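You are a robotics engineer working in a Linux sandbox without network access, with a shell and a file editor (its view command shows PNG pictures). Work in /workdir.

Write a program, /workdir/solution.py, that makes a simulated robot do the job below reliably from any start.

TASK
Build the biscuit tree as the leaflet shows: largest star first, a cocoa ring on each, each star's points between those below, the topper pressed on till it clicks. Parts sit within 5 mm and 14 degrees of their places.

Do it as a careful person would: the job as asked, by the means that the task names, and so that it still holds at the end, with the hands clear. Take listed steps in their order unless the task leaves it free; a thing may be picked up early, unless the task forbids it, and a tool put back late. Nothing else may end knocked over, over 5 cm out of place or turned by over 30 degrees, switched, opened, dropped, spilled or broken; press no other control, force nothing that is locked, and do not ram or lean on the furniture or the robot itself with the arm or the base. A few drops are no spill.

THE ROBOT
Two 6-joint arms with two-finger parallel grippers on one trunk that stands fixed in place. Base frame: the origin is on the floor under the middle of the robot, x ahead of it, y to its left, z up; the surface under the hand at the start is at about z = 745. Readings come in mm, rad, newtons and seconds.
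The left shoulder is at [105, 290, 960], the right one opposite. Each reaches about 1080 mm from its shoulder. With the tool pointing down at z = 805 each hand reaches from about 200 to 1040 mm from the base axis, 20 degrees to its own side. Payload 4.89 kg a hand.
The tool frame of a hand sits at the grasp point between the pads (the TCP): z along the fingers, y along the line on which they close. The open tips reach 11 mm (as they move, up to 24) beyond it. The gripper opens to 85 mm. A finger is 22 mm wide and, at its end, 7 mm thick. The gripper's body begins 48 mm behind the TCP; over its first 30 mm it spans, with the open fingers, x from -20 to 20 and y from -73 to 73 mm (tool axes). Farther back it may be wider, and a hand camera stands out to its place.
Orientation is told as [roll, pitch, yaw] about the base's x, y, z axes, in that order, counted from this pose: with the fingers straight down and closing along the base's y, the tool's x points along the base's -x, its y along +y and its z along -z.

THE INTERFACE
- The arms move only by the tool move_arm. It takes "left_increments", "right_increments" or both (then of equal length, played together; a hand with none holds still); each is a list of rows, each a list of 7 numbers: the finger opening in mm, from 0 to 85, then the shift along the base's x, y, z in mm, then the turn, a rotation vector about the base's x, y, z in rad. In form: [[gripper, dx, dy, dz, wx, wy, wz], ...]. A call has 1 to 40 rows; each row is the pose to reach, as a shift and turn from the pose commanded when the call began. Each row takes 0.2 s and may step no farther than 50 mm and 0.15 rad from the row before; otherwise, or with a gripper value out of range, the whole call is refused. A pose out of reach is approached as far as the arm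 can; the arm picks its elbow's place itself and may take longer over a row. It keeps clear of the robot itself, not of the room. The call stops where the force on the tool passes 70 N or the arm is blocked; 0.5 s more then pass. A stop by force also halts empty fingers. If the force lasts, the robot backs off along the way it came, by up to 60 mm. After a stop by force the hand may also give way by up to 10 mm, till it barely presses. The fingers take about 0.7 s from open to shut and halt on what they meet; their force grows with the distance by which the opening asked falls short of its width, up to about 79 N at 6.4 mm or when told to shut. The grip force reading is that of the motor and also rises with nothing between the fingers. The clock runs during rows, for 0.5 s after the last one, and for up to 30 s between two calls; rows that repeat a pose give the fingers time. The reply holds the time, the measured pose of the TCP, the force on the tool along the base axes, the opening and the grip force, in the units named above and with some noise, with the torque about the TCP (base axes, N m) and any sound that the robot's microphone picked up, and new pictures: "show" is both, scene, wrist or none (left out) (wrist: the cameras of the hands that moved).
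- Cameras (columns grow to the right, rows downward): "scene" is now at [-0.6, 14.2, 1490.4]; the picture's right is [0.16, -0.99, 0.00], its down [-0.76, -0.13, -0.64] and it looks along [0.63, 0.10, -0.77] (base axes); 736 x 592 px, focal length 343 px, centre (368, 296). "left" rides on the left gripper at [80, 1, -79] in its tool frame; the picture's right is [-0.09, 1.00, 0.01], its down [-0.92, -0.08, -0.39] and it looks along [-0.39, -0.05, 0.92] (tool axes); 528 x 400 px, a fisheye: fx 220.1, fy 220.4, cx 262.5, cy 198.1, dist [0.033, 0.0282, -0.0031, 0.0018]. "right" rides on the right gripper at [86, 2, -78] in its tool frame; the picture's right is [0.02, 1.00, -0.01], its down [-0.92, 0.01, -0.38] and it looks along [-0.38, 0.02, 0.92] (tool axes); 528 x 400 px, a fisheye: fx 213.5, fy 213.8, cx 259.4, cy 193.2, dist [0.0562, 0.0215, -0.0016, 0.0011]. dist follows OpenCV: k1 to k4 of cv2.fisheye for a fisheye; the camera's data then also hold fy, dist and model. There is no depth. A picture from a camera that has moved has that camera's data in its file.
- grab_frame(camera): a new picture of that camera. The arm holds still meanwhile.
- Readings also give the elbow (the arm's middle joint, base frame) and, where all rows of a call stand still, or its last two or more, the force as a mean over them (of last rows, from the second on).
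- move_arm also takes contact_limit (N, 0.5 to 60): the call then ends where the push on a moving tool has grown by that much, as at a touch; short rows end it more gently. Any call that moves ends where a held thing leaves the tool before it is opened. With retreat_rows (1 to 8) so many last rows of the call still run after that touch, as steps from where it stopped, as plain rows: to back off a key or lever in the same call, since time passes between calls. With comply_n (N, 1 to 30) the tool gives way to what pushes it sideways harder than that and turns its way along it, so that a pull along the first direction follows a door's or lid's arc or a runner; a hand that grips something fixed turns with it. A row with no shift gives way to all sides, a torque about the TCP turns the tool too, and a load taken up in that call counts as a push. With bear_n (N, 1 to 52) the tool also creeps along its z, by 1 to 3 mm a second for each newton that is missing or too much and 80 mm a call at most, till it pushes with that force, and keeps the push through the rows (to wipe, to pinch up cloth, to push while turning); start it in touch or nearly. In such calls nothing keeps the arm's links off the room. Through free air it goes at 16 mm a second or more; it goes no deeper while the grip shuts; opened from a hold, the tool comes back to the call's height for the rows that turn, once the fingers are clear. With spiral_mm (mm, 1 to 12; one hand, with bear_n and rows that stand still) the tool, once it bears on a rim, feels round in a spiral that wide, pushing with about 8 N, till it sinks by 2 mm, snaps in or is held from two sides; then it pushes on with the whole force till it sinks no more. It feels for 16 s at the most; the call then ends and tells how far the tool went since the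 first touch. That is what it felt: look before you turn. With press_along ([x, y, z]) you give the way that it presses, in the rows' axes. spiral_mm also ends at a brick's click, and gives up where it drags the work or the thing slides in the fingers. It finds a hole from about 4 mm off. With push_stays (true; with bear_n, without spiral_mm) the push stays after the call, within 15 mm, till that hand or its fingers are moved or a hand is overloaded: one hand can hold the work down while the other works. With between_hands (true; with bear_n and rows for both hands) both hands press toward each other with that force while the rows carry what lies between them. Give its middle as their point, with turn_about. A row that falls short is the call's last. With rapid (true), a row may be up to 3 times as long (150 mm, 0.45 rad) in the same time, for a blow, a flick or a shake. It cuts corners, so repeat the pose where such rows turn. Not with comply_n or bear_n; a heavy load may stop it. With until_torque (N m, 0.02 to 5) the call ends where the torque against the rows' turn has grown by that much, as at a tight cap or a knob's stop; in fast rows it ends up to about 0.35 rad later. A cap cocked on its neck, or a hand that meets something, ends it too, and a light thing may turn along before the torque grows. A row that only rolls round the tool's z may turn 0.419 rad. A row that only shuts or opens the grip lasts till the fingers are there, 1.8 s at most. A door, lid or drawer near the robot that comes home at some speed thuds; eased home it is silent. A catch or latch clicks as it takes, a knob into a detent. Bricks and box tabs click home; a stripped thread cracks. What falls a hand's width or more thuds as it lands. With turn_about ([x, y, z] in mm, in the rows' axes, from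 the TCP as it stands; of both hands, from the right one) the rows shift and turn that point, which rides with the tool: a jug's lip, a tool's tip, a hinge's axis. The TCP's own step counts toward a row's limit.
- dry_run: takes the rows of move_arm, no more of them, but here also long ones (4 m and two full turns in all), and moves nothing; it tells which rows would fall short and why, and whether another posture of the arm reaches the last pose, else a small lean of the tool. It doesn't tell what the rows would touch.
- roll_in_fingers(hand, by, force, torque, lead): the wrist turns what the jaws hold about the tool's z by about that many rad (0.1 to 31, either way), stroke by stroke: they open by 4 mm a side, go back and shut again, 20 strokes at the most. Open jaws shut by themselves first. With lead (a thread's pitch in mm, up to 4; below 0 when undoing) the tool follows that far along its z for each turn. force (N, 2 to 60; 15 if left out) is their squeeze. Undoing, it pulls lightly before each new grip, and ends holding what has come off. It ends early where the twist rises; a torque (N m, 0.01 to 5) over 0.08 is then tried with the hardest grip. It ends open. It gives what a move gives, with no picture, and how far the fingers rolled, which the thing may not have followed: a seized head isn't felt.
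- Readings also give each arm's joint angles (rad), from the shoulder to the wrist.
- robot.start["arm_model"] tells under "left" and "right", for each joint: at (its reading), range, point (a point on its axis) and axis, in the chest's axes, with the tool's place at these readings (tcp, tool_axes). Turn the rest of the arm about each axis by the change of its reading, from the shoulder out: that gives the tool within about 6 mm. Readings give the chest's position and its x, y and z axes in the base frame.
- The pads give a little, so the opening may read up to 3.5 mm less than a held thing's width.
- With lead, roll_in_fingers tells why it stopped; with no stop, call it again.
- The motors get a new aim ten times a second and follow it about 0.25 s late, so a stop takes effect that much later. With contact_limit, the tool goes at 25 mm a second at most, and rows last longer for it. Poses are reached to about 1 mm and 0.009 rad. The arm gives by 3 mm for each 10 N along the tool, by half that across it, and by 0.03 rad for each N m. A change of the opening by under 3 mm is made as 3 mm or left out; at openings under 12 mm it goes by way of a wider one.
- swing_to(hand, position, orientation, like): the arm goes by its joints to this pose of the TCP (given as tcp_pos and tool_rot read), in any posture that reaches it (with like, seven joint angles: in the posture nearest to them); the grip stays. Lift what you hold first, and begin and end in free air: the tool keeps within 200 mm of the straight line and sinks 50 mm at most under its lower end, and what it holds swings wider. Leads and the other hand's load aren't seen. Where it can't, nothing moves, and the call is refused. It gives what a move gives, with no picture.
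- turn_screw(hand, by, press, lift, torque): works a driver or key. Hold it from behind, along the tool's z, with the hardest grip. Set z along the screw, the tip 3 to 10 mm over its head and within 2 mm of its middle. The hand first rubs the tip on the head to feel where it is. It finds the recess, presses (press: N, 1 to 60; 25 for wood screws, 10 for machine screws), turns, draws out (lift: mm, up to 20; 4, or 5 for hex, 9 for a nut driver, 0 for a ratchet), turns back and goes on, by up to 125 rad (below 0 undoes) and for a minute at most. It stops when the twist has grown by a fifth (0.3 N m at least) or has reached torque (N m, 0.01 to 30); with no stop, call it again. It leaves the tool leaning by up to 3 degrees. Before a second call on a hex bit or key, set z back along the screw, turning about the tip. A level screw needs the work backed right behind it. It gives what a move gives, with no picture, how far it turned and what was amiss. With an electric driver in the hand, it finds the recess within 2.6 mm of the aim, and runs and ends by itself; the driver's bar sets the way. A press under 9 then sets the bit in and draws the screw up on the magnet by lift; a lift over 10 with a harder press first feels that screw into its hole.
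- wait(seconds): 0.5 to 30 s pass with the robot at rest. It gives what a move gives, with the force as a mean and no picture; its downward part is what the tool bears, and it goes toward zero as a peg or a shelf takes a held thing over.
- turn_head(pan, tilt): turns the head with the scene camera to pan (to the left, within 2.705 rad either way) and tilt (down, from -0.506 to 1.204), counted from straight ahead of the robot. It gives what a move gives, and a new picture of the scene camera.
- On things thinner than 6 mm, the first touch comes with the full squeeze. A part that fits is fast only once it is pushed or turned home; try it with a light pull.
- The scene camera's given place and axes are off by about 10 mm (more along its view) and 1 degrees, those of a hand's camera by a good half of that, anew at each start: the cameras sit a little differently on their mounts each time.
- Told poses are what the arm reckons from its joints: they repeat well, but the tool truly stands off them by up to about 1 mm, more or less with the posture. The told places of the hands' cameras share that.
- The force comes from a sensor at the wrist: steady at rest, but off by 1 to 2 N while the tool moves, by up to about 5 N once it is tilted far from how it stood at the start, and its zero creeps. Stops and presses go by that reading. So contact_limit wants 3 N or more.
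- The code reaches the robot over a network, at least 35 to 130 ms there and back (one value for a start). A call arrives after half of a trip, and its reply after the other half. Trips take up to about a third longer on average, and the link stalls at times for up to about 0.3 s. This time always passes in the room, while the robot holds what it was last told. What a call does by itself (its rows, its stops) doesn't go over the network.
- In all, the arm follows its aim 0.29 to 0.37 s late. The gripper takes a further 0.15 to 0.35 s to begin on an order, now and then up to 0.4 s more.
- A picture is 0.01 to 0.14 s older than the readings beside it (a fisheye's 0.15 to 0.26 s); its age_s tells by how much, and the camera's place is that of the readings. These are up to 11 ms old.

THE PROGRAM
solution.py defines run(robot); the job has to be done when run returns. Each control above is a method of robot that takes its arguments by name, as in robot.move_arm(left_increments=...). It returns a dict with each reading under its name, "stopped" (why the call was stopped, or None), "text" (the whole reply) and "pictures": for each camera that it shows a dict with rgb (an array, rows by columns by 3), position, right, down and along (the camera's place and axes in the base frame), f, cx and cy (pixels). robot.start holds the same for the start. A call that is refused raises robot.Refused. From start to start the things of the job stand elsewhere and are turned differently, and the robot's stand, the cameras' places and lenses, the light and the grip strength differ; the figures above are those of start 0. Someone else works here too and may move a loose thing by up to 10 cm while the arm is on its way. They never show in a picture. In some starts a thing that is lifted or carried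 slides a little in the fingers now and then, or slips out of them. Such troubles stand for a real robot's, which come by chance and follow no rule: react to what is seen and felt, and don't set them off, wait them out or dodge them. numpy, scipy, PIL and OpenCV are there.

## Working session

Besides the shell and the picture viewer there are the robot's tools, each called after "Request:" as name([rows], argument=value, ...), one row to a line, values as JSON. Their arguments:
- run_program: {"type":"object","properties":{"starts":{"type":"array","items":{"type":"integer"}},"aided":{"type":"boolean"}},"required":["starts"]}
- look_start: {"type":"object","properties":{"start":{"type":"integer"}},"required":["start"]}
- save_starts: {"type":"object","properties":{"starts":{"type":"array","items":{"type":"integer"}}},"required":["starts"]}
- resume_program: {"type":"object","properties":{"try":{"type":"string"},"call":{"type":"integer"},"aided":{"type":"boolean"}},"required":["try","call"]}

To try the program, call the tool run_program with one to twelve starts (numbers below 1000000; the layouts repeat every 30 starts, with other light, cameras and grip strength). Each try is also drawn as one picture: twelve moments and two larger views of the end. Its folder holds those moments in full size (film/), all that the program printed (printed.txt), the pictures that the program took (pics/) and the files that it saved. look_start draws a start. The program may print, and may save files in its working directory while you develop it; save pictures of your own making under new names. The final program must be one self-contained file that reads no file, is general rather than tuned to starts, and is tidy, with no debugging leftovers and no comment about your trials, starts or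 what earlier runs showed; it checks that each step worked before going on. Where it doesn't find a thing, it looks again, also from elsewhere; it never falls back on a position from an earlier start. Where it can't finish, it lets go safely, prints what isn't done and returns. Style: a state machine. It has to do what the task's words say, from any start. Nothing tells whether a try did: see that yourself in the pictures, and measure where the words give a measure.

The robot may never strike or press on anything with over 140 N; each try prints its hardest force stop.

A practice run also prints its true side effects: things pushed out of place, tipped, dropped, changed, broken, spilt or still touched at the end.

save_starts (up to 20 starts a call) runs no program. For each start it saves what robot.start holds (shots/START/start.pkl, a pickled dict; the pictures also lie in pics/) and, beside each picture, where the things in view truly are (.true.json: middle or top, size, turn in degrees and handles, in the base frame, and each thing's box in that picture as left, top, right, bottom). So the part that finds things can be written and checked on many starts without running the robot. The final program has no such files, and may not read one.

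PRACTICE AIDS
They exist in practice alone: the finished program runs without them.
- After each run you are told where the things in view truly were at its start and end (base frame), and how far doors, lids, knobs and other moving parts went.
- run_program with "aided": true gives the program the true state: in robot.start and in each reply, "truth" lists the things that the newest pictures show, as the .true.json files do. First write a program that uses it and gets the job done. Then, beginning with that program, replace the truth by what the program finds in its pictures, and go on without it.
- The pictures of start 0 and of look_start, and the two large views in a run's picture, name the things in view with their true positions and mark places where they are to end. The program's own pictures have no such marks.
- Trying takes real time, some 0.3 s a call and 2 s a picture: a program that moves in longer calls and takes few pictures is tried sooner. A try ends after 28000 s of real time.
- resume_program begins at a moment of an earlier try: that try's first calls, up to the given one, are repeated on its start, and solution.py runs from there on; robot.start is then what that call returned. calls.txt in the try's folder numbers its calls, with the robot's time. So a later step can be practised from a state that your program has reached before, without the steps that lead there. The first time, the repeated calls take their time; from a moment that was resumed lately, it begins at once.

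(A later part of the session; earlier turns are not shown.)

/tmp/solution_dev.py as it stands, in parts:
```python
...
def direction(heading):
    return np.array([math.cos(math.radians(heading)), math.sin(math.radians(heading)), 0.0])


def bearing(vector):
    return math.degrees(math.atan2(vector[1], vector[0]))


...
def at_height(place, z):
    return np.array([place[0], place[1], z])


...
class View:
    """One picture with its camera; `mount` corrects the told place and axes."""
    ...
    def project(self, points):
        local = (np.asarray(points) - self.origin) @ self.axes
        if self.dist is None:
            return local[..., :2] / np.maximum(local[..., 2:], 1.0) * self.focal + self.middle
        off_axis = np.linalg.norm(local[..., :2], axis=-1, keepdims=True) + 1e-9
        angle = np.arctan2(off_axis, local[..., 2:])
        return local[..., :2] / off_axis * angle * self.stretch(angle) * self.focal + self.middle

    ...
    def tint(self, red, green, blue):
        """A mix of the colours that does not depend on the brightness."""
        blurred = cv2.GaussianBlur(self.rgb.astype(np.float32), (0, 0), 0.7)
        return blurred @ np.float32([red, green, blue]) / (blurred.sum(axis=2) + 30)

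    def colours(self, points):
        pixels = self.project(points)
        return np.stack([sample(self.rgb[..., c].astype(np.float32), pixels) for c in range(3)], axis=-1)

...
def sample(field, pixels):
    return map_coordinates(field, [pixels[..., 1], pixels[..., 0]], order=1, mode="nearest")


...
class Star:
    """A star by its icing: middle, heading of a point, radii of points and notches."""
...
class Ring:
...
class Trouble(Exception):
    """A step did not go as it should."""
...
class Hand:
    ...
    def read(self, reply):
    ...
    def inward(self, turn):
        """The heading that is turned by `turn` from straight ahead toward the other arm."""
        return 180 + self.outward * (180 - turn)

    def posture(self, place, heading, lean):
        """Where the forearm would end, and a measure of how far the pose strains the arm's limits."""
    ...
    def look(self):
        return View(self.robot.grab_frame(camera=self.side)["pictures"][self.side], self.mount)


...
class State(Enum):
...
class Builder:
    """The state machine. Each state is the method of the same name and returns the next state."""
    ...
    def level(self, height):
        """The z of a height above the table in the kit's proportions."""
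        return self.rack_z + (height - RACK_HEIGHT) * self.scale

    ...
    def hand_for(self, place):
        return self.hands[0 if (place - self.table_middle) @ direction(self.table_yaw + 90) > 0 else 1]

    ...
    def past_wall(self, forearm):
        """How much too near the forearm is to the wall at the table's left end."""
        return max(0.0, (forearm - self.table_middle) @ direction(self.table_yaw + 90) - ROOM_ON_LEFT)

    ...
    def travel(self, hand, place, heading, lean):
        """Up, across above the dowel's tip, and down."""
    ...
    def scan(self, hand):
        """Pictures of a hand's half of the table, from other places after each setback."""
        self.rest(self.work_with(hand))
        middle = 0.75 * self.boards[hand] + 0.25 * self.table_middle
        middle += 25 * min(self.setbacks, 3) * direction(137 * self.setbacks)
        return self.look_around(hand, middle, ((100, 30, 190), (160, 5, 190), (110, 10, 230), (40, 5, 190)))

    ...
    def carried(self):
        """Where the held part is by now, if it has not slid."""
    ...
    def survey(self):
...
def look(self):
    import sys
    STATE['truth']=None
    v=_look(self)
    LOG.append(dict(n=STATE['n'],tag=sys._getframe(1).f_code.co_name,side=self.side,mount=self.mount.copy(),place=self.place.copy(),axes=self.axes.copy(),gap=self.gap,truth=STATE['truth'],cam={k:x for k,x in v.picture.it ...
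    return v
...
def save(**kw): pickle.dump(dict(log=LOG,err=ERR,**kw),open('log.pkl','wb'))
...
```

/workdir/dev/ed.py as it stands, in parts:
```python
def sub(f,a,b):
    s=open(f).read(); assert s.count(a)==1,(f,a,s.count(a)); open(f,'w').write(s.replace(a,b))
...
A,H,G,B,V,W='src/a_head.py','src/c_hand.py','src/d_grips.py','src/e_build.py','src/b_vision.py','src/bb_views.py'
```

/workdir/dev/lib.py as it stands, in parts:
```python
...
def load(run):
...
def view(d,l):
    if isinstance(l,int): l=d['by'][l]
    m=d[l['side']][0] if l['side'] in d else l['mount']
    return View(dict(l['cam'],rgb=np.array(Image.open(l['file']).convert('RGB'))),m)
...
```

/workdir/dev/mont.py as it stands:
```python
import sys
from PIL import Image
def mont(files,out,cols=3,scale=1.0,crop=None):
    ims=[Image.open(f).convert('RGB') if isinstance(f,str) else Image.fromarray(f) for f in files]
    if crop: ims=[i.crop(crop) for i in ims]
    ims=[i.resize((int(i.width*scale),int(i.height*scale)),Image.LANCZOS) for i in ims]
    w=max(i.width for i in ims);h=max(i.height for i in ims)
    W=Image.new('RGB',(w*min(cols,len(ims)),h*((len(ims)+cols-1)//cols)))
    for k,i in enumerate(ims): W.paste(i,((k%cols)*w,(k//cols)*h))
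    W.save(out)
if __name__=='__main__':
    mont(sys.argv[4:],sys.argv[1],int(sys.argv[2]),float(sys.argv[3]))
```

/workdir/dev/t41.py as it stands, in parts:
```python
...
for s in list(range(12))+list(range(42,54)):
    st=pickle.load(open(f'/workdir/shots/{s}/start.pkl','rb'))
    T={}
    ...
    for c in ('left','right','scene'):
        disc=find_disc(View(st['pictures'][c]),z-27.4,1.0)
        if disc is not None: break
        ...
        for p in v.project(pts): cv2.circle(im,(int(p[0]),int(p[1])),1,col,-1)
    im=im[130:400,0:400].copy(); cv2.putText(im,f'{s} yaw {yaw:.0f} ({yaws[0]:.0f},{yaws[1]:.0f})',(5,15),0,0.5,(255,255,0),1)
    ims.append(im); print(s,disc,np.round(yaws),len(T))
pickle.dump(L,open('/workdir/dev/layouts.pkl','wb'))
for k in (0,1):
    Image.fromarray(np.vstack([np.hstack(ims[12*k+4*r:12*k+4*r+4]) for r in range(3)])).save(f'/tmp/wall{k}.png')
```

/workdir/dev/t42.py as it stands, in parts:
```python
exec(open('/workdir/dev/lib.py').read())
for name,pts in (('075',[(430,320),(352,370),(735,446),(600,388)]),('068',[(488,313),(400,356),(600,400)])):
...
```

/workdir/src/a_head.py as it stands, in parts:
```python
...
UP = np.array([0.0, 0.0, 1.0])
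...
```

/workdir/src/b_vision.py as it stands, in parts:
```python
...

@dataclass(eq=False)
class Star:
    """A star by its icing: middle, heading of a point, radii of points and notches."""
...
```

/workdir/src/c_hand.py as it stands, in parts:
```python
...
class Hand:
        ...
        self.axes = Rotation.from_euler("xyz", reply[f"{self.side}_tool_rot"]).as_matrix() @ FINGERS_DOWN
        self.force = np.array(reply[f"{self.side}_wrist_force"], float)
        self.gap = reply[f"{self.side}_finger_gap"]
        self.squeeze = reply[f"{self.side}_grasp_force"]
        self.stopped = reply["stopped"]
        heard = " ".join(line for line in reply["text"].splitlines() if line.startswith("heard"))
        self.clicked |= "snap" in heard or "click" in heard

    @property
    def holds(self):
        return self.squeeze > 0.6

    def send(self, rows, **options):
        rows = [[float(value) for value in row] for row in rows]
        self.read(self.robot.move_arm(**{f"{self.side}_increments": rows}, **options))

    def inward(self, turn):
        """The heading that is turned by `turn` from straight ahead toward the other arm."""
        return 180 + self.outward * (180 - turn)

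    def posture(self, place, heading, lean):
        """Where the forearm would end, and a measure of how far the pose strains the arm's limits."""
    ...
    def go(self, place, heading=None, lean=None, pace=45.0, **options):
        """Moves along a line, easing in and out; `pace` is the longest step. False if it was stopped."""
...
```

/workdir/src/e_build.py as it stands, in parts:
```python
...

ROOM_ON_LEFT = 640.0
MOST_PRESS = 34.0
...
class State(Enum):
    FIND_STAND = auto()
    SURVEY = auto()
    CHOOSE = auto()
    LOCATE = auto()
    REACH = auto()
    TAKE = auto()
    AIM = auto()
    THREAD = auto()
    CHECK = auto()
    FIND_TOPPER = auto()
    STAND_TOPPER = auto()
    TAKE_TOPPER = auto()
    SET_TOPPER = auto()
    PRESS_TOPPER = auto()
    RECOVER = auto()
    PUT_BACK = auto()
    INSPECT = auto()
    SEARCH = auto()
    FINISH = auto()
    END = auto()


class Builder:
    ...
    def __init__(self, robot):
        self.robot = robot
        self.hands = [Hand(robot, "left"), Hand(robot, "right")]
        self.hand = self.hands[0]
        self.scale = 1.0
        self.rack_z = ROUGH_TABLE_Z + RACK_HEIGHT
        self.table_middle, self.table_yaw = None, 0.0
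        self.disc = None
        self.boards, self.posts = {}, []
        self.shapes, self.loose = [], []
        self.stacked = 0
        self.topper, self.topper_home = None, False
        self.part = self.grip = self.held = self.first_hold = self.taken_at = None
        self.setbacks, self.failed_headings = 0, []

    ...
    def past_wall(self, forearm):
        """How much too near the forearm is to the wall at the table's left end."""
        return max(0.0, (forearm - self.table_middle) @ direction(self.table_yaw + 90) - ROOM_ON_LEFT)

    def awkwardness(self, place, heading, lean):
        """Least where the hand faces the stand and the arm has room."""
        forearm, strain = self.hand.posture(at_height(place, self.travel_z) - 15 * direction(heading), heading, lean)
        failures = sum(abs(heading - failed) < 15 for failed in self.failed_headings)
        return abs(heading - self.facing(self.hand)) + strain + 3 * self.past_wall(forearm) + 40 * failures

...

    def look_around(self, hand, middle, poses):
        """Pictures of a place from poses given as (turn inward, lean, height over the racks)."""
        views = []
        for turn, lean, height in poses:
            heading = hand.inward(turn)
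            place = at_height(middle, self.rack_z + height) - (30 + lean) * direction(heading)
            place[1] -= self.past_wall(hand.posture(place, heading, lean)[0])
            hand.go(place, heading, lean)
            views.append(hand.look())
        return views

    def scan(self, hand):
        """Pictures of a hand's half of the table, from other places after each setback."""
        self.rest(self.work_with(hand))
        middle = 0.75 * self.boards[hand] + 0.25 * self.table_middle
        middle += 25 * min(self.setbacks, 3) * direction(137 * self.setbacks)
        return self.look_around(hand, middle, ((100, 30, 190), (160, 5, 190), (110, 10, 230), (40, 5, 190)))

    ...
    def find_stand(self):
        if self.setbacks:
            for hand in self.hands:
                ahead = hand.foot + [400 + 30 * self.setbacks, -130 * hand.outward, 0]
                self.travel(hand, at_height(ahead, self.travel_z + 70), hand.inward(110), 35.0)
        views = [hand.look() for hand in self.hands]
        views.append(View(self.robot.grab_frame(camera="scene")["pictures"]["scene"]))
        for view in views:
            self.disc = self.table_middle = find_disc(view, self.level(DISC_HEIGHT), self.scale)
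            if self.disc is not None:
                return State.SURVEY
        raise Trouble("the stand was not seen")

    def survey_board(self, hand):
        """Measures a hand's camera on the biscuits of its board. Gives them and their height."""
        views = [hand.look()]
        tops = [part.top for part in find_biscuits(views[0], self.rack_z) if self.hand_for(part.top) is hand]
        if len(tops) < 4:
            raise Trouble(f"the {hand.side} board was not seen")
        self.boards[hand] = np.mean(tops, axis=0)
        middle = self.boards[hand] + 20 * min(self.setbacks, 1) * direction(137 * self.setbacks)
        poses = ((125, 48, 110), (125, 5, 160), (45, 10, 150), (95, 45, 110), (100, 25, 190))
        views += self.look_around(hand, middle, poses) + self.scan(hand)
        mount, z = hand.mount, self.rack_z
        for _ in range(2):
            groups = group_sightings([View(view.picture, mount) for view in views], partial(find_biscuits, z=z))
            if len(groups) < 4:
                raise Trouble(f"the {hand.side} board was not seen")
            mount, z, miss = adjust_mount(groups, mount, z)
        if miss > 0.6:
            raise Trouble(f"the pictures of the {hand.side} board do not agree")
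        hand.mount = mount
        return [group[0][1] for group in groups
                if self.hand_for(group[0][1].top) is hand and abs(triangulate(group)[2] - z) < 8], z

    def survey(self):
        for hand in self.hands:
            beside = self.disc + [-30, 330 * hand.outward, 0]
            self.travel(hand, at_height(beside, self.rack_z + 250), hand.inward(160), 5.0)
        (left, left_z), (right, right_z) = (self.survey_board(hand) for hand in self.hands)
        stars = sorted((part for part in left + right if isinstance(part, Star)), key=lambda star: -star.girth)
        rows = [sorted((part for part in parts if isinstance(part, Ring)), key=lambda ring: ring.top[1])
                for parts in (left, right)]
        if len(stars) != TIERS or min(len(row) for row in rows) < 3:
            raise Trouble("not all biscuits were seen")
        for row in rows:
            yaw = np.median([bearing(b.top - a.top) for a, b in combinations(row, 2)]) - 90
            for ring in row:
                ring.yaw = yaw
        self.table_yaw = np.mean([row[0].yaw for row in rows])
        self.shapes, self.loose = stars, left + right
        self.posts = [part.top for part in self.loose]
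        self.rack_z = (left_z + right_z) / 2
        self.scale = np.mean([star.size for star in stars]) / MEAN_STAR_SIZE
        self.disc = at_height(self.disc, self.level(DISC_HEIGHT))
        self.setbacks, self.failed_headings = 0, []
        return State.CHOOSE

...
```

View /tmp/m.png

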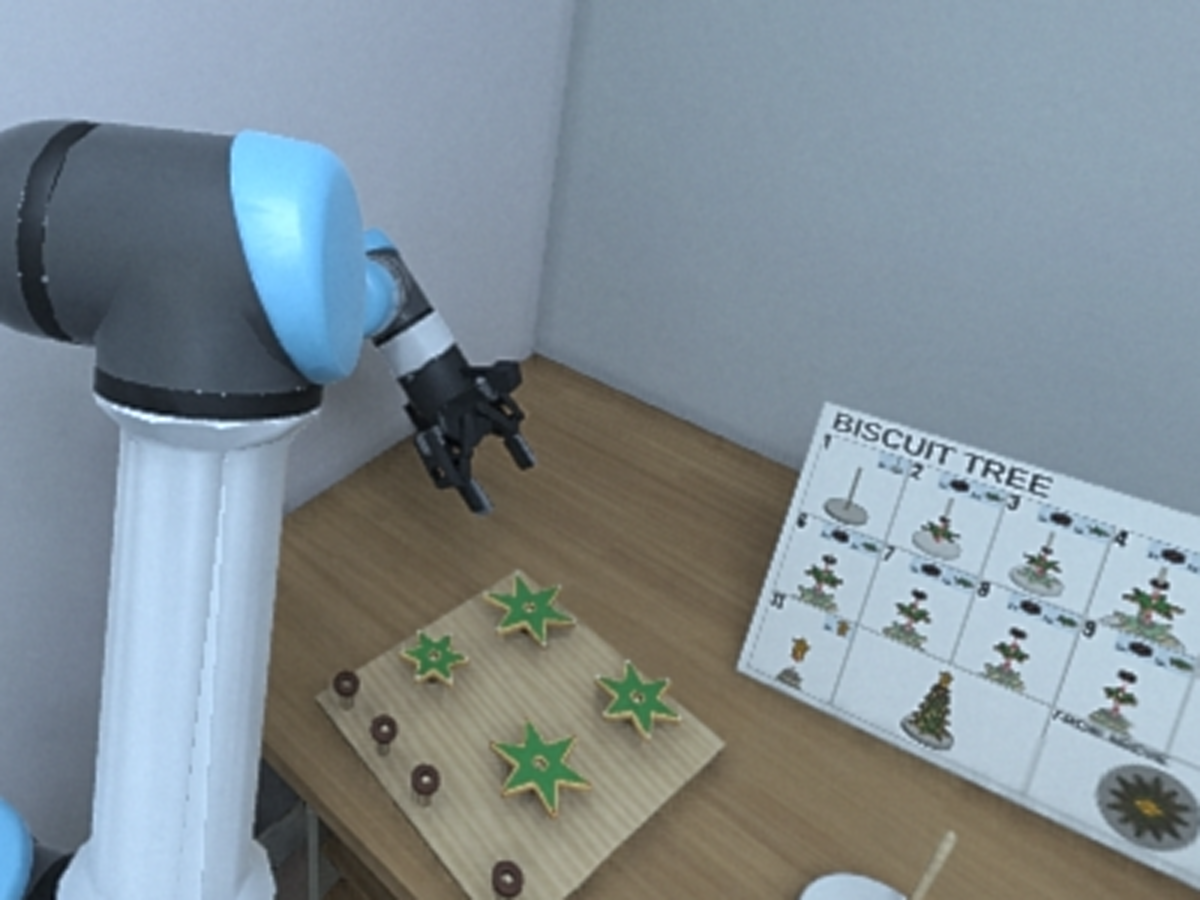

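```bash
cd /workdir && cat > dev/t43.py <<'EOF'
exec(open('/workdir/dev/lib.py').read())
L=pickle.load(open('/workdir/dev/layouts.pkl','rb'))
ims=[]
for s,(disc,yaw,T,z) in L.items():
    st=pickle.load(open(f'/workdir/shots/{s}/start.pkl','rb'))
    v=View(st['pictures']['left'])
    a,b=np.meshgrid(np.arange(400,-300,-2.5),np.arange(900,-100,-2.5),indexing='ij')
    G=at_height(disc,z-46)+a[...,None]*direction(yaw)+b[...,None]*direction(yaw+90)
    im=v.colours(G).astype(np.uint8).copy()
    for d in (600,700,800): im[::6,int((900-d)/2.5)]=(255,0,0) if d==700 else (0,0,255)
    cv2.putText(im,f'{s} yaw {yaw:.0f}',(5,15),0,0.5,(255,255,0),1)
    ims.append(im)
for k in (0,1):
    Image.fromarray(np.vstack([np.hstack(ims[12*k+4*r:12*k+4*r+4]) for r in range(3)])).save(f'/tmp/wall{k}.png')
EOF
python3 dev/t43.py
```

```text
(no output)
```

View /tmp/wall0.png

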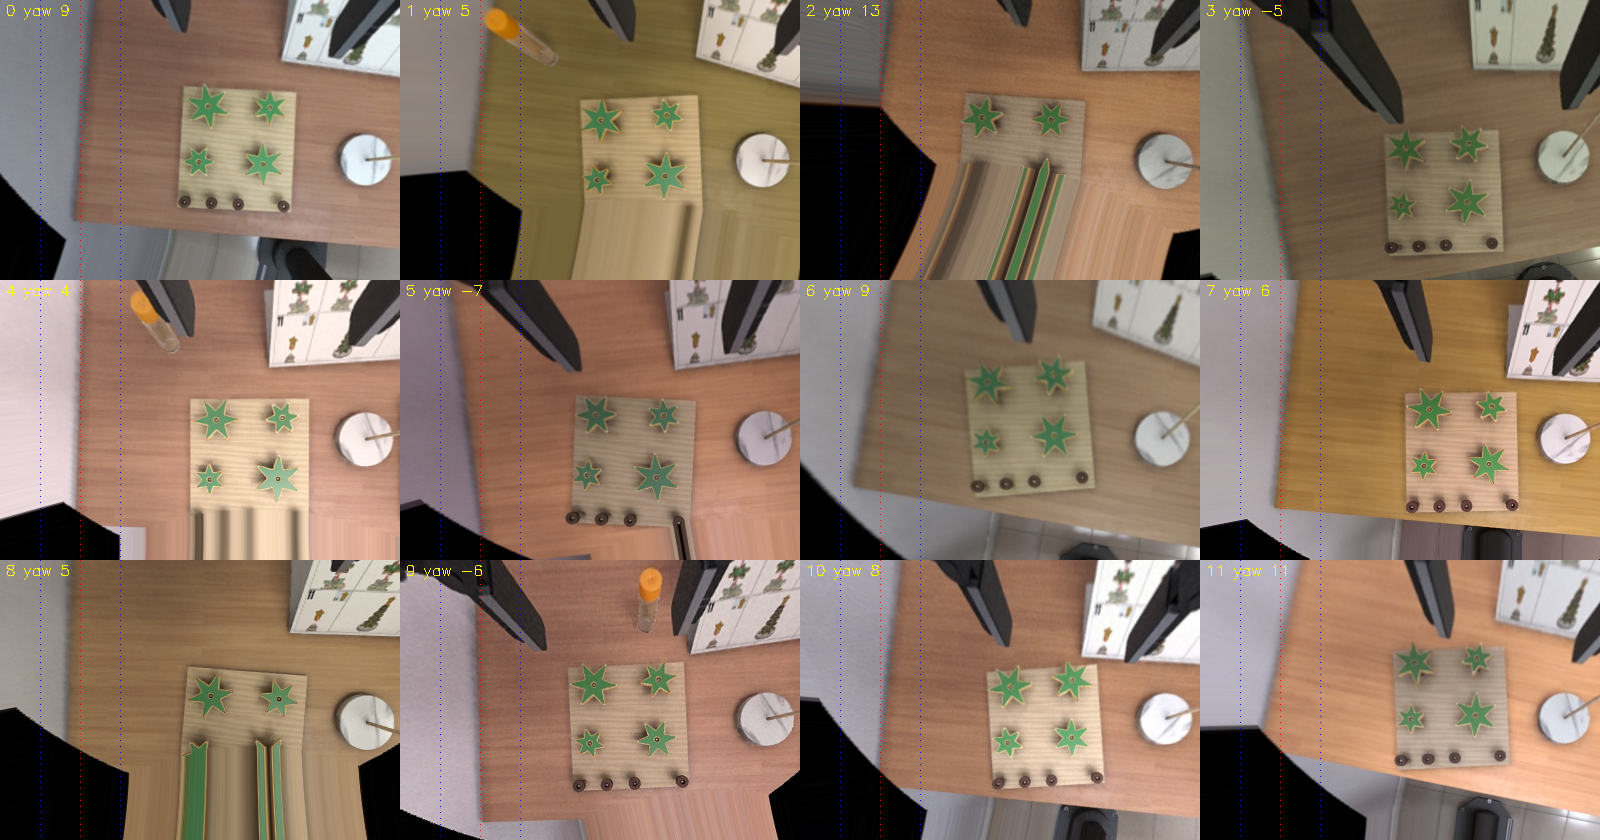

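View /tmp/wall1.png

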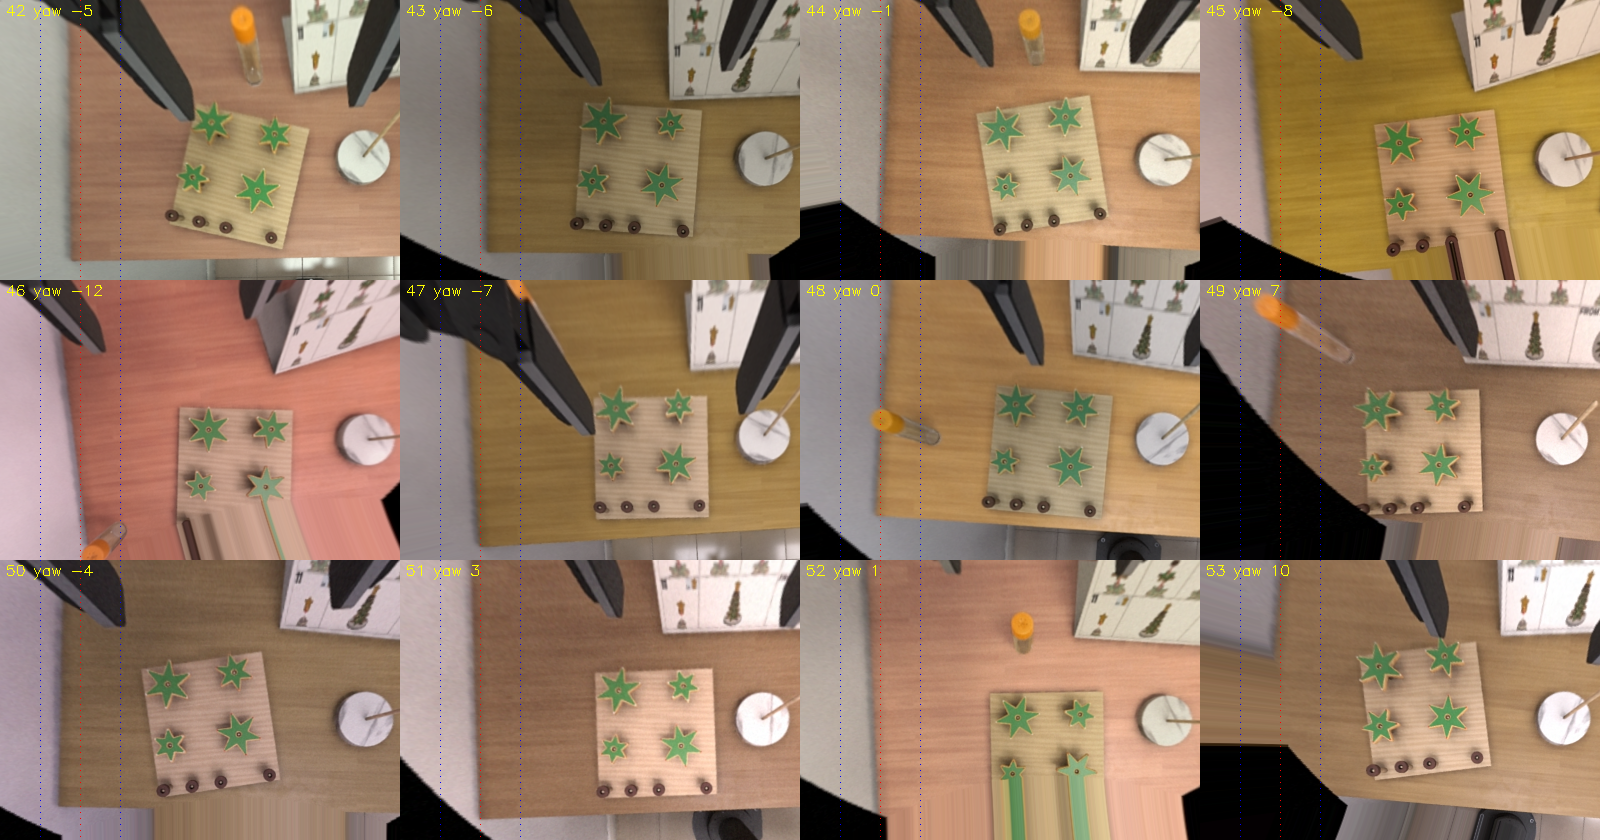

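```bash
cd /workdir && cat src/bb_views.py dev/ed.py; cat > dev/t44.py <<'EOF'
exec(open('/workdir/dev/lib.py').read())
def find_table_end(view, middle):
    warmth = view.tint(1, 0, -1)
    offsets = np.arange(520.0, 920.0, 3.0)
    def drop(yaw):
        line = middle + np.outer(np.arange(-120, 240, 8), direction(yaw))
        plan = sample(warmth, view.project(line + offsets[:, None, None] * direction(yaw + 90)))
        drops = np.percentile(plan[:-6] - plan[6:], 35, axis=1)
        return drops.max(), offsets[np.argmax(drops) + 3], yaw, np.sort(drops[abs(np.arange(len(drops))-np.argmax(drops))>12])[-1]
    return max(map(drop, np.arange(-15, 15.1, 0.5)))
L=pickle.load(open('/workdir/dev/layouts.pkl','rb'))
ims=[];W={}
for s,(disc,yaw,T,z) in L.items():
    st=pickle.load(open(f'/workdir/shots/{s}/start.pkl','rb'))
    v=View(st['pictures']['left']); mid=at_height(disc,z-46)
    t=time.time(); d,off,y,sec=find_table_end(v,mid); print(s,'drop %.3f second %.3f off %.0f yaw %.1f boards %.1f'%(d,sec,off,y,yaw),'%.2fs'%(time.time()-t)); W[s]=(off,y)
    a,b=np.meshgrid(np.arange(400,-300,-2.5),np.arange(900,-100,-2.5),indexing='ij')
    G=mid+a[...,None]*direction(y)+b[...,None]*direction(y+90)
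    im=v.colours(G).astype(np.uint8).copy()
    im[::6,int((900-off)/2.5)]=(255,0,0)
    cv2.putText(im,f'{s} yaw {y:.0f}',(5,15),0,0.5,(255,255,0),1)
    ims.append(im[:,:260])
pickle.dump(W,open('/workdir/dev/walls.pkl','wb'))
Image.fromarray(np.vstack([np.hstack(ims[6*r:6*r+6]) for r in range(4)])).save(f'/tmp/wall0.png')
EOF
python3 dev/t44.py
```

```text
# ---------------------------------------------------------------- seeing from several places

def find_biscuits(view, z, scale=1.0):
    return find_stars(view, z) + find_rings(view, z, scale)


def group_sightings(views, find):
    """Lists of (view, part) that show the same part, the steepest sighting first."""
    groups = []
    for view in views:
        for part in find(view):
            if apart(part.top, view.origin) > 1.3 * (view.origin[2] - part.top[2]):
                continue
            same = [group for group in groups
                    if type(group[0][1]) is type(part) and apart(group[0][1].top, part.top) < 28]
            if same:
                same[0].append((view, part))
            else:
                groups.append([(view, part)])
    return [sorted(group, key=lambda seen: apart(seen[0].origin, seen[1].top))
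            for group in groups if len({view for view, _ in group}) > 1]


def triangulate(group):
    """The point nearest to the lines of sight of a group of sightings."""
    rays = [(part.top - view.origin) / np.linalg.norm(part.top - view.origin) for view, part in group]
    across = [np.eye(3) - np.outer(ray, ray) for ray in rays]
    return np.linalg.solve(sum(across), sum(plane @ view.origin for plane, (view, _) in zip(across, group)))


def adjust_mount(groups, mount, z):
    """The camera's mount and the biscuits' height that make all sightings agree, and the miss in pixels."""
    pixels = [[view.project(part.top) for view, part in group] for group in groups]
    views = {view for group in groups for view, _ in group}

    def misses(values):
        mounted = {view: View(view.picture, values[:6]) for view in views}
        return np.concatenate([mounted[view].project(at_height(place, values[6])) - pixel
                               for group, seen, place in zip(groups, pixels, values[7:].reshape(-1, 2))
                               for (view, _), pixel in zip(group, seen)])

    slack = np.array([8.0, 8.0, 8.0, 0.012, 0.012, 0.012])
    values = np.concatenate([mount, [z], *(group[0][1].top[:2] for group in groups)])
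    for loss in ("soft_l1", "cauchy"):
        values = least_squares(lambda trial: np.r_[misses(trial), 0.3 * trial[:6] / slack], values,
                               loss=loss, f_scale=0.5, x_scale="jac", max_nfev=30).x
    return values[:6], values[6], float(np.median(np.abs(misses(values))))


def sub(f,a,b):
    s=open(f).read(); assert s.count(a)==1,(f,a,s.count(a)); open(f,'w').write(s.replace(a,b))
def between(f,a,b,new):
    s=open(f).read(); i=s.index(a); j=s.index(b,i); open(f,'w').write(s[:i]+new+s[j:])
A,H,G,B,V,W='src/a_head.py','src/c_hand.py','src/d_grips.py','src/e_build.py','src/b_vision.py','src/bb_views.py'
0 drop 0.153 second 0.001 off 700 yaw 3.0 boards 9.1 0.06s
1 drop 0.144 second 0.001 off 712 yaw -2.5 boards 4.9 0.05s
2 drop 0.056 second 0.001 off 712 yaw 2.5 boards 12.6 0.06s
3 drop 0.091 second 0.000 off 712 yaw 5.5 boards -4.5 0.05s
4 drop 0.131 second 0.000 off 703 yaw 2.5 boards 3.8 0.06s
5 drop 0.158 second 0.001 off 715 yaw 1.0 boards -7.2 0.05s
6 drop 0.090 second 0.001 off 733 yaw -1.5 boards 8.7 0.05s
7 drop 0.206 second 0.001 off 691 yaw 0.0 boards 6.0 0.05s
8 drop 0.147 second 0.001 off 730 yaw 3.5 boards 5.1 0.05s
9 drop 0.148 second 0.001 off 703 yaw -3.5 boards -5.8 0.05s
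10 drop 0.169 second 0.001 off 685 yaw 2.5 boards 8.2 0.05s
11 drop 0.148 second 0.001 off 718 yaw -1.5 boards 10.5 0.07s
42 drop 0.116 second 0.000 off 724 yaw -3.5 boards -4.8 0.05s
43 drop 0.153 second 0.001 off 682 yaw -6.0 boards -6.4 0.05s
44 drop 0.155 second 0.001 off 688 yaw -4.0 boards -0.9 0.05s
45 drop 0.224 second 0.001 off 736 yaw -1.5 boards -8.2 0.05s
46 drop 0.181 second 0.001 off 709 yaw -5.0 boards -12.4 0.05s
47 drop 0.170 second 0.000 off 718 yaw -3.0 boards -7.4 0.05s
48 drop 0.168 second 0.002 off 697 yaw -3.0 boards 0.4 0.05s
49 drop 0.076 second 0.001 off 724 yaw 1.5 boards 7.0 0.05s
50 drop 0.135 second 0.001 off 748 yaw -5.0 boards -4.1 0.05s
51 drop 0.118 second 0.001 off 709 yaw 5.5 boards 3.5 0.05s
52 drop 0.124 second 0.000 off 715 yaw 3.0 boards 0.6 0.06s
53 drop 0.015 second 0.000 off 748 yaw -3.5 boards 9.6 0.05s
```

View /tmp/wall0.png

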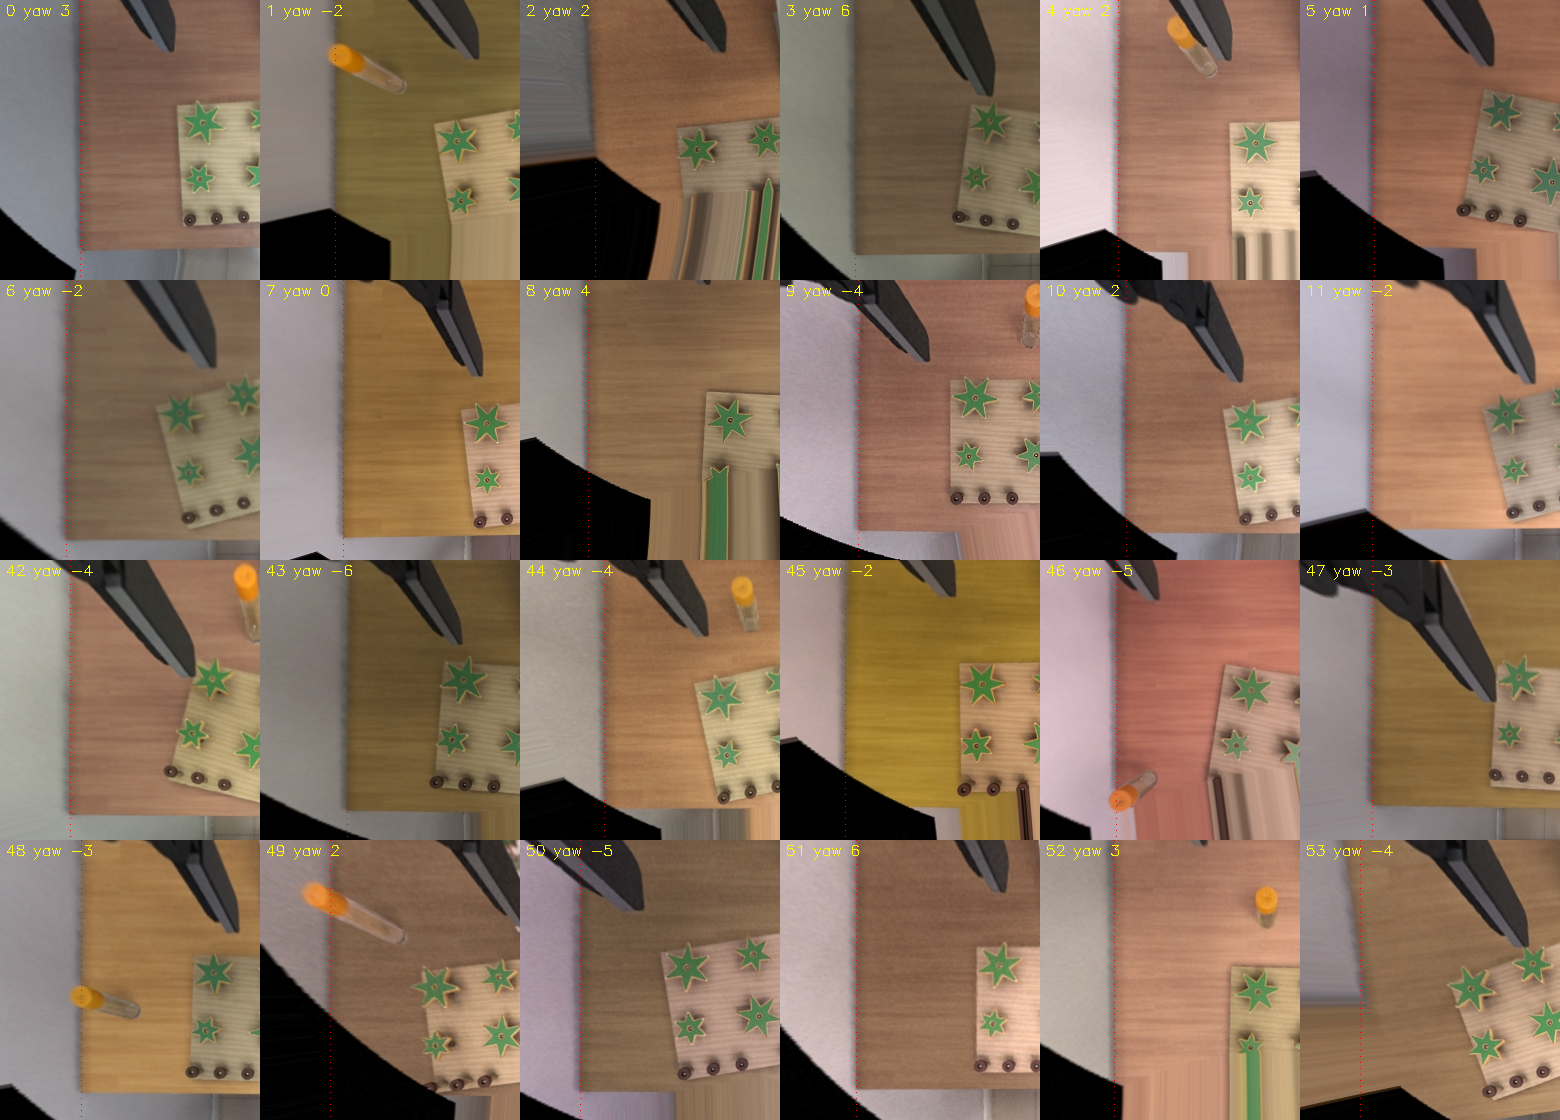

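```bash
cd /workdir && mkdir -p old21 && cp src/*.py old21/ && python3 - <<'EOF'
exec(open('dev/ed.py').read())
sub(V,'''@dataclass
class Topper:''','''def find_table_end(view, middle):
    """Where the wood ends to the left of `middle`: a point on that edge and the edge's heading; or None."""
    warmth = view.tint(1, 0, -1)
    best, best_drop = None, 0.02
    for yaw in np.arange(-15, 15.1, 0.5):
        across = middle + np.outer(np.arange(500, 950, 3), direction(yaw + 90))
        along = np.outer(np.arange(-120, 240, 8), direction(yaw))
        plan = sample(warmth, view.project(across[:, None] + along))
        drops = np.percentile(plan[:-6] - plan[6:], 35, axis=1)
        if drops.max() > best_drop:
            best, best_drop = (across[np.argmax(drops) + 3], yaw), drops.max()
    return best


@dataclass
class Topper:''')
sub(B,'ROOM_ON_LEFT = 640.0','WALL_CLEARANCE = 80.0')
sub(B,'self.table_middle, self.table_yaw = None, 0.0','self.table_middle = self.table_end = self.table_yaw = None')
sub(B,'max(0.0, (forearm - self.table_middle) @ direction(self.table_yaw + 90) - ROOM_ON_LEFT)','max(0.0, (forearm - self.table_end) @ direction(self.table_yaw + 90) + WALL_CLEARANCE)')
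sub(B,'3 * self.past_wall(forearm)','8 * self.past_wall(forearm)')
sub(B,'''    def look_around(self''','''    @property
    def elsewhere(self):
        """A shift of the viewpoint that differs after each setback."""
        return 25 * min(self.setbacks, 3) * direction(137 * self.setbacks)

    def look_around(self''')
sub(B,'''        """Pictures of a hand's half of the table, from other places after each setback."""''','''        """Pictures of a hand's half of the table."""''')
sub(B,'''        middle = 0.75 * self.boards[hand] + 0.25 * self.table_middle
        middle += 25 * min(self.setbacks, 3) * direction(137 * self.setbacks)
''','''        middle = 0.75 * self.boards[hand] + 0.25 * self.table_middle + self.elsewhere
''')
sub(B,'''        middle = self.boards[hand] + 20 * min(self.setbacks, 1) * direction(137 * self.setbacks)
''','''        middle = self.boards[hand] + self.elsewhere / 2
''')
sub(B,'''                return State.SURVEY
        raise Trouble("the stand was not seen")
''','''                return State.FIND_WALL
        raise Trouble("the stand was not seen")

    def find_wall(self):
        for hand in self.hands:
            beside = self.disc + [-30, 330 * hand.outward, 0] + self.elsewhere
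            self.travel(hand, at_height(beside, self.rack_z + 250), hand.inward(160), 5.0)
        end = find_table_end(self.hands[0].look(), at_height(self.disc, self.level(0)))
        if end is None:
            raise Trouble("the table's left end was not seen")
        self.table_end, self.table_yaw = end
        return State.SURVEY
''')
sub(B,'''    SURVEY = auto()''','''    FIND_WALL = auto()
    SURVEY = auto()''')
sub(B,'''    def survey(self):
        for hand in self.hands:
            beside = self.disc + [-30, 330 * hand.outward, 0]
            self.travel(hand, at_height(beside, self.rack_z + 250), hand.inward(160), 5.0)
''','''    def survey(self):
''')
sub(B,'''        self.table_yaw = np.mean([row[0].yaw for row in rows])
''','')
EOF
cat > dev/t45.py <<'EOF'
import sys,glob,pickle,json
SRC=sys.argv[1]
exec(''.join(open(f).read() for f in sorted(glob.glob(f'/workdir/{SRC}/*.py'))))
np.set_printoptions(suppress=True,precision=0,linewidth=200)
L=pickle.load(open('/workdir/dev/layouts.pkl','rb')); Wl=pickle.load(open('/workdir/dev/walls.pkl','rb'))
REC=[]
def send(self,rows,**o):
    p0,a0=self.place,self.axes
    for r in rows:
        p=p0+np.array(r[1:4]); a=Rotation.from_rotvec(r[4:]).as_matrix()@a0
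        if o and p[2]<FLOOR(self): p[2]=FLOOR(self)
        h=(bearing(a[:,1])+90)%360; l=math.degrees(math.atan2(a[2,0],-a[2,2]))
        f,s=self.posture(p,h,l)
        REC.append((self.side,TAG[0],(WP-f)@WN,s,h,b.stacked))
    self.place,self.axes,self.stopped=p,a,None
FLOOR=lambda h:0
Hand.send=send; Hand.look=lambda s:None; Hand.pinch=lambda s,w,**k:True
Builder.see_stand=lambda s,v,doubt=0:None; Builder.see_held=lambda s,v:s.carried()
Builder.feel_down=lambda s,p,w:s.hand.go(p)
follow_ring=lambda v,p,s:p; follow_star=lambda v,p:p; measure_star=lambda v,p:p; lay=lambda v,p,z:p
TAG=['']
for s,(disc,yaw,T,z) in L.items():
    class R: start=pickle.load(open(f'/workdir/shots/{s}/start.pkl','rb'))
    b=Builder(R); off,wy=Wl[s]; WN=direction(wy+90); WP=disc+off*WN; REC.clear()
    b.disc=b.table_middle=disc; b.rack_z=z; b.table_yaw=0.0
    if SRC=='src': b.table_end,b.table_yaw=WP,wy
    parts=[]
    for t in T:
        top=np.array(t['centre'])+4.2*UP
        if 'ring' in t['name']: parts.append(Ring(top,t['yaw']))
        else:
            size=(t['size'][1]/2+8.6-3)/1.84; parts.append(Star(top,t['yaw']+30,size*1.5,size/1.5))
    TAG[0]='survey'
    for h in b.hands:
        b.travel(h,at_height(disc+[-30,330*h.outward,0],z+250),h.inward(160),5.0)
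    for h in b.hands:
        b.boards[h]=np.mean([p.top for p in parts if b.hand_for(p.top) is h],axis=0)
        b.look_around(h,b.boards[h],((125, 48, 110), (125, 5, 160), (45, 10, 150), (95, 45, 110), (100, 25, 190))); TAG[0]='scan'; b.scan(h); TAG[0]='survey'
    if SRC!='src': b.table_yaw=yaw
    b.shapes=sorted([p for p in parts if isinstance(p,Star)],key=lambda p:-p.girth); b.loose=list(parts); b.posts=[p.top for p in parts]
    hs=[]
    for k in range(16):
        b.stacked=k
        for st in ('choose','locate','reach','take','aim'):
            TAG[0]=st; getattr(b,st)()
            if st=='reach' and b.hand.side=='left': hs.append('%s%.0f'%('sr'[k%2],b.hand.heading))
        b.taken_at=None
    Lr=[r for r in REC if r[0]=='left']
    worst={t:min(r[2] for r in Lr if r[1]==t) for t in ('survey','scan','locate','reach','aim')}
    print(s,' '.join('%s %3.0f'%kv for kv in worst.items()),'| strain L %.0f R %.0f'%(max(r[3] for r in Lr),max(r[3] for r in REC if r[0]=='right')),' '.join(hs))
EOF
echo OLD; python3 dev/t45.py old21; echo NEW; python3 dev/t45.py src
```

```text
OLD
0 survey 109 scan 211 locate  90 reach  92 aim 100 | strain L 65 R 4 s298 r254 s291 r254 s308 s309 r254 r300
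1 survey 126 scan 222 locate 133 reach 135 aim 145 | strain L 9 R 0 s282 r256 s322 r256 s289 s291 r256 r256
2 survey  75 scan 171 locate  99 reach 100 aim 108 | strain L 0 R 0 s281 r256 s335 s281 r256 s289 r256 r222
3 survey 118 scan 220 locate  87 reach  89 aim 100 | strain L 10 R 1 s267 s272 s277 r244 r244 s250 r290 r290
4 survey  92 scan 180 locate  77 reach  78 aim  86 | strain L 0 R 4 s281 s296 r250 s251 r250 s275 r250 r250
5 survey  69 scan 151 locate  53 reach  55 aim  64 | strain L 10 R 0 s277 s285 r238 s268 r238 s256 r284 r284
6 survey  96 scan 182 locate 132 reach 134 aim 140 | strain L 0 R 0 s301 r306 s349 s272 r260 r260 s334 r216
7 survey 128 scan 217 locate  98 reach  99 aim 108 | strain L 0 R 0 s289 r254 s279 r250 s291 r254 s272 r254
8 survey 158 scan 258 locate 105 reach 107 aim 118 | strain L 107 R 0 s259 s265 r248 s262 s248 r248 r248 r248
9 survey  64 scan 156 locate  61 reach  62 aim  69 | strain L 0 R 0 s302 s251 r290 s274 s281 r290 r290 r290
10 survey  91 scan 185 locate  89 reach  90 aim  97 | strain L 0 R 0 s307 r260 s284 s290 r260 s292 r260 r260
11 survey 113 scan 204 locate  71 reach  72 aim  82 | strain L 0 R 0 s288 r260 s236 r260 s266 r260 s278 r260
42 survey  86 scan 170 locate 100 reach 101 aim 110 | strain L 1 R 17 s259 s306 r276 s293 s288 r276 r276 r320
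43 survey  65 scan 167 locate  76 reach  78 aim  87 | strain L 0 R 4 s299 s260 r282 r282 s282 s271 r282 r282
44 survey  68 scan 155 locate  67 reach  69 aim  79 | strain L 2 R 29 s332 s279 r256 s277 r256 s251 r256 r256
45 survey 144 scan 239 locate  93 reach  95 aim 106 | strain L 0 R 0 s248 s251 r246 s252 s272 r246 r246 r246
46 survey  71 scan 157 locate  71 reach  72 aim  81 | strain L 7 R 29 s307 s264 s257 r234 s273 r234 r278 r278
47 survey 109 scan 202 locate  73 reach  75 aim  86 | strain L 0 R 0 s260 s258 r286 r286 s267 s268 r286 r286
48 survey 111 scan 207 locate  77 reach  79 aim  89 | strain L 12 R 26 s290 r242 s279 s274 r242 r242 s246 r288
49 survey  79 scan 171 locate  88 reach  90 aim  99 | strain L 51 R 0 s349 s279 r256 s291 r256 s273 r256 r300
50 survey 103 scan 163 locate 110 reach 111 aim 118 | strain L 22 R 17 s331 s275 r252 s251 s211 r252 r252 r296
51 survey 149 scan 240 locate  94 reach  96 aim 106 | strain L 88 R 0 s273 s277 r254 r254 s292 s265 r254 r254
52 survey 134 scan 226 locate  82 reach  84 aim  94 | strain L 79 R 0 s261 s246 r244 s289 r248 s266 r248 r248
53 survey 138 scan 234 locate 166 reach 167 aim 175 | strain L 0 R 0 s337 r262 s287 s284 s287 r264 r264 r264
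NEW
0 survey 109 scan 211 locate  90 reach  92 aim 100 | strain L 67 R 4 s298 r254 s271 r254 s248 s249 r254 r300
1 survey 126 scan 222 locate 133 reach 135 aim 145 | strain L 0 R 0 s282 r256 s322 r256 s289 s291 r256 r256
2 survey  79 scan 171 locate  80 reach  82 aim  92 | strain L 0 R 0 s281 r256 s315 s281 r256 s289 r256 r268
3 survey 118 scan 220 locate  87 reach  89 aim 100 | strain L 38 R 0 s267 s272 s277 r244 r290 s310 r290 r290
4 survey  92 scan 180 locate  83 reach  85 aim  94 | strain L 0 R 4 s281 s316 r250 s251 r250 s275 r250 r250
5 survey  76 scan 151 locate  80 reach  82 aim  88 | strain L 10 R 0 s277 s305 r238 s268 r238 s316 r284 r194
6 survey  90 scan 182 locate  76 reach  77 aim  83 | strain L 0 R 0 s261 r260 s309 s272 r260 r260 s274 r260
7 survey 128 scan 217 locate  98 reach  99 aim 108 | strain L 0 R 8 s289 r254 s279 r250 s291 r254 s272 r254
8 survey 158 scan 258 locate 105 reach 107 aim 118 | strain L 102 R 0 s259 s265 r248 s262 s248 r248 r248 r248
9 survey  76 scan 156 locate  75 reach  77 aim  86 | strain L 0 R 0 s342 s291 r290 s274 s281 r290 r290 r290
10 survey  91 scan 185 locate  89 reach  90 aim  97 | strain L 0 R 0 s307 r260 s284 s270 r260 s292 r260 r260
11 survey 113 scan 204 locate  79 reach  81 aim  88 | strain L 0 R 17 s268 r260 s296 r260 s266 r260 s278 r260
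42 survey  79 scan 170 locate 100 reach 101 aim 110 | strain L 1 R 17 s259 s306 r276 s293 s288 r276 r276 r320
43 survey  78 scan 167 locate  76 reach  78 aim  87 | strain L 0 R 4 s299 s260 r282 r282 s282 s271 r282 r282
44 survey  77 scan 155 locate 106 reach 108 aim 114 | strain L 40 R 29 s332 s279 r256 s277 r256 s311 r256 r210
45 survey 144 scan 239 locate 130 reach 131 aim 140 | strain L 25 R 0 s288 s291 r246 s252 s272 r246 r246 r292
46 survey  77 scan 157 locate  71 reach  72 aim  81 | strain L 7 R 24 s307 s264 s257 r234 s273 r234 r278 r278
47 survey 109 scan 202 locate 111 reach 113 aim 121 | strain L 0 R 0 s300 s258 r286 r286 s267 s268 r286 r286
48 survey 111 scan 207 locate  77 reach  79 aim  89 | strain L 9 R 26 s250 r242 s279 s274 r242 r242 s246 r288
49 survey  80 scan 171 locate  81 reach  82 aim  87 | strain L 0 R 0 s309 s279 r256 s291 r256 s273 r256 r256
50 survey  78 scan 163 locate  80 reach  82 aim  92 | strain L 22 R 17 s311 s275 r252 s251 s271 r252 r252 r296
51 survey 149 scan 240 locate  94 reach  96 aim 106 | strain L 91 R 0 s273 s277 r254 r254 s292 s265 r254 r254
52 survey 134 scan 226 locate  82 reach  84 aim  94 | strain L 79 R 0 s261 s246 r244 s289 r248 s266 r248 r248
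53 survey 138 scan 234 locate 108 reach 109 aim 116 | strain L 0 R 19 s297 r262 s267 s284 s287 r264 r264 r264
```

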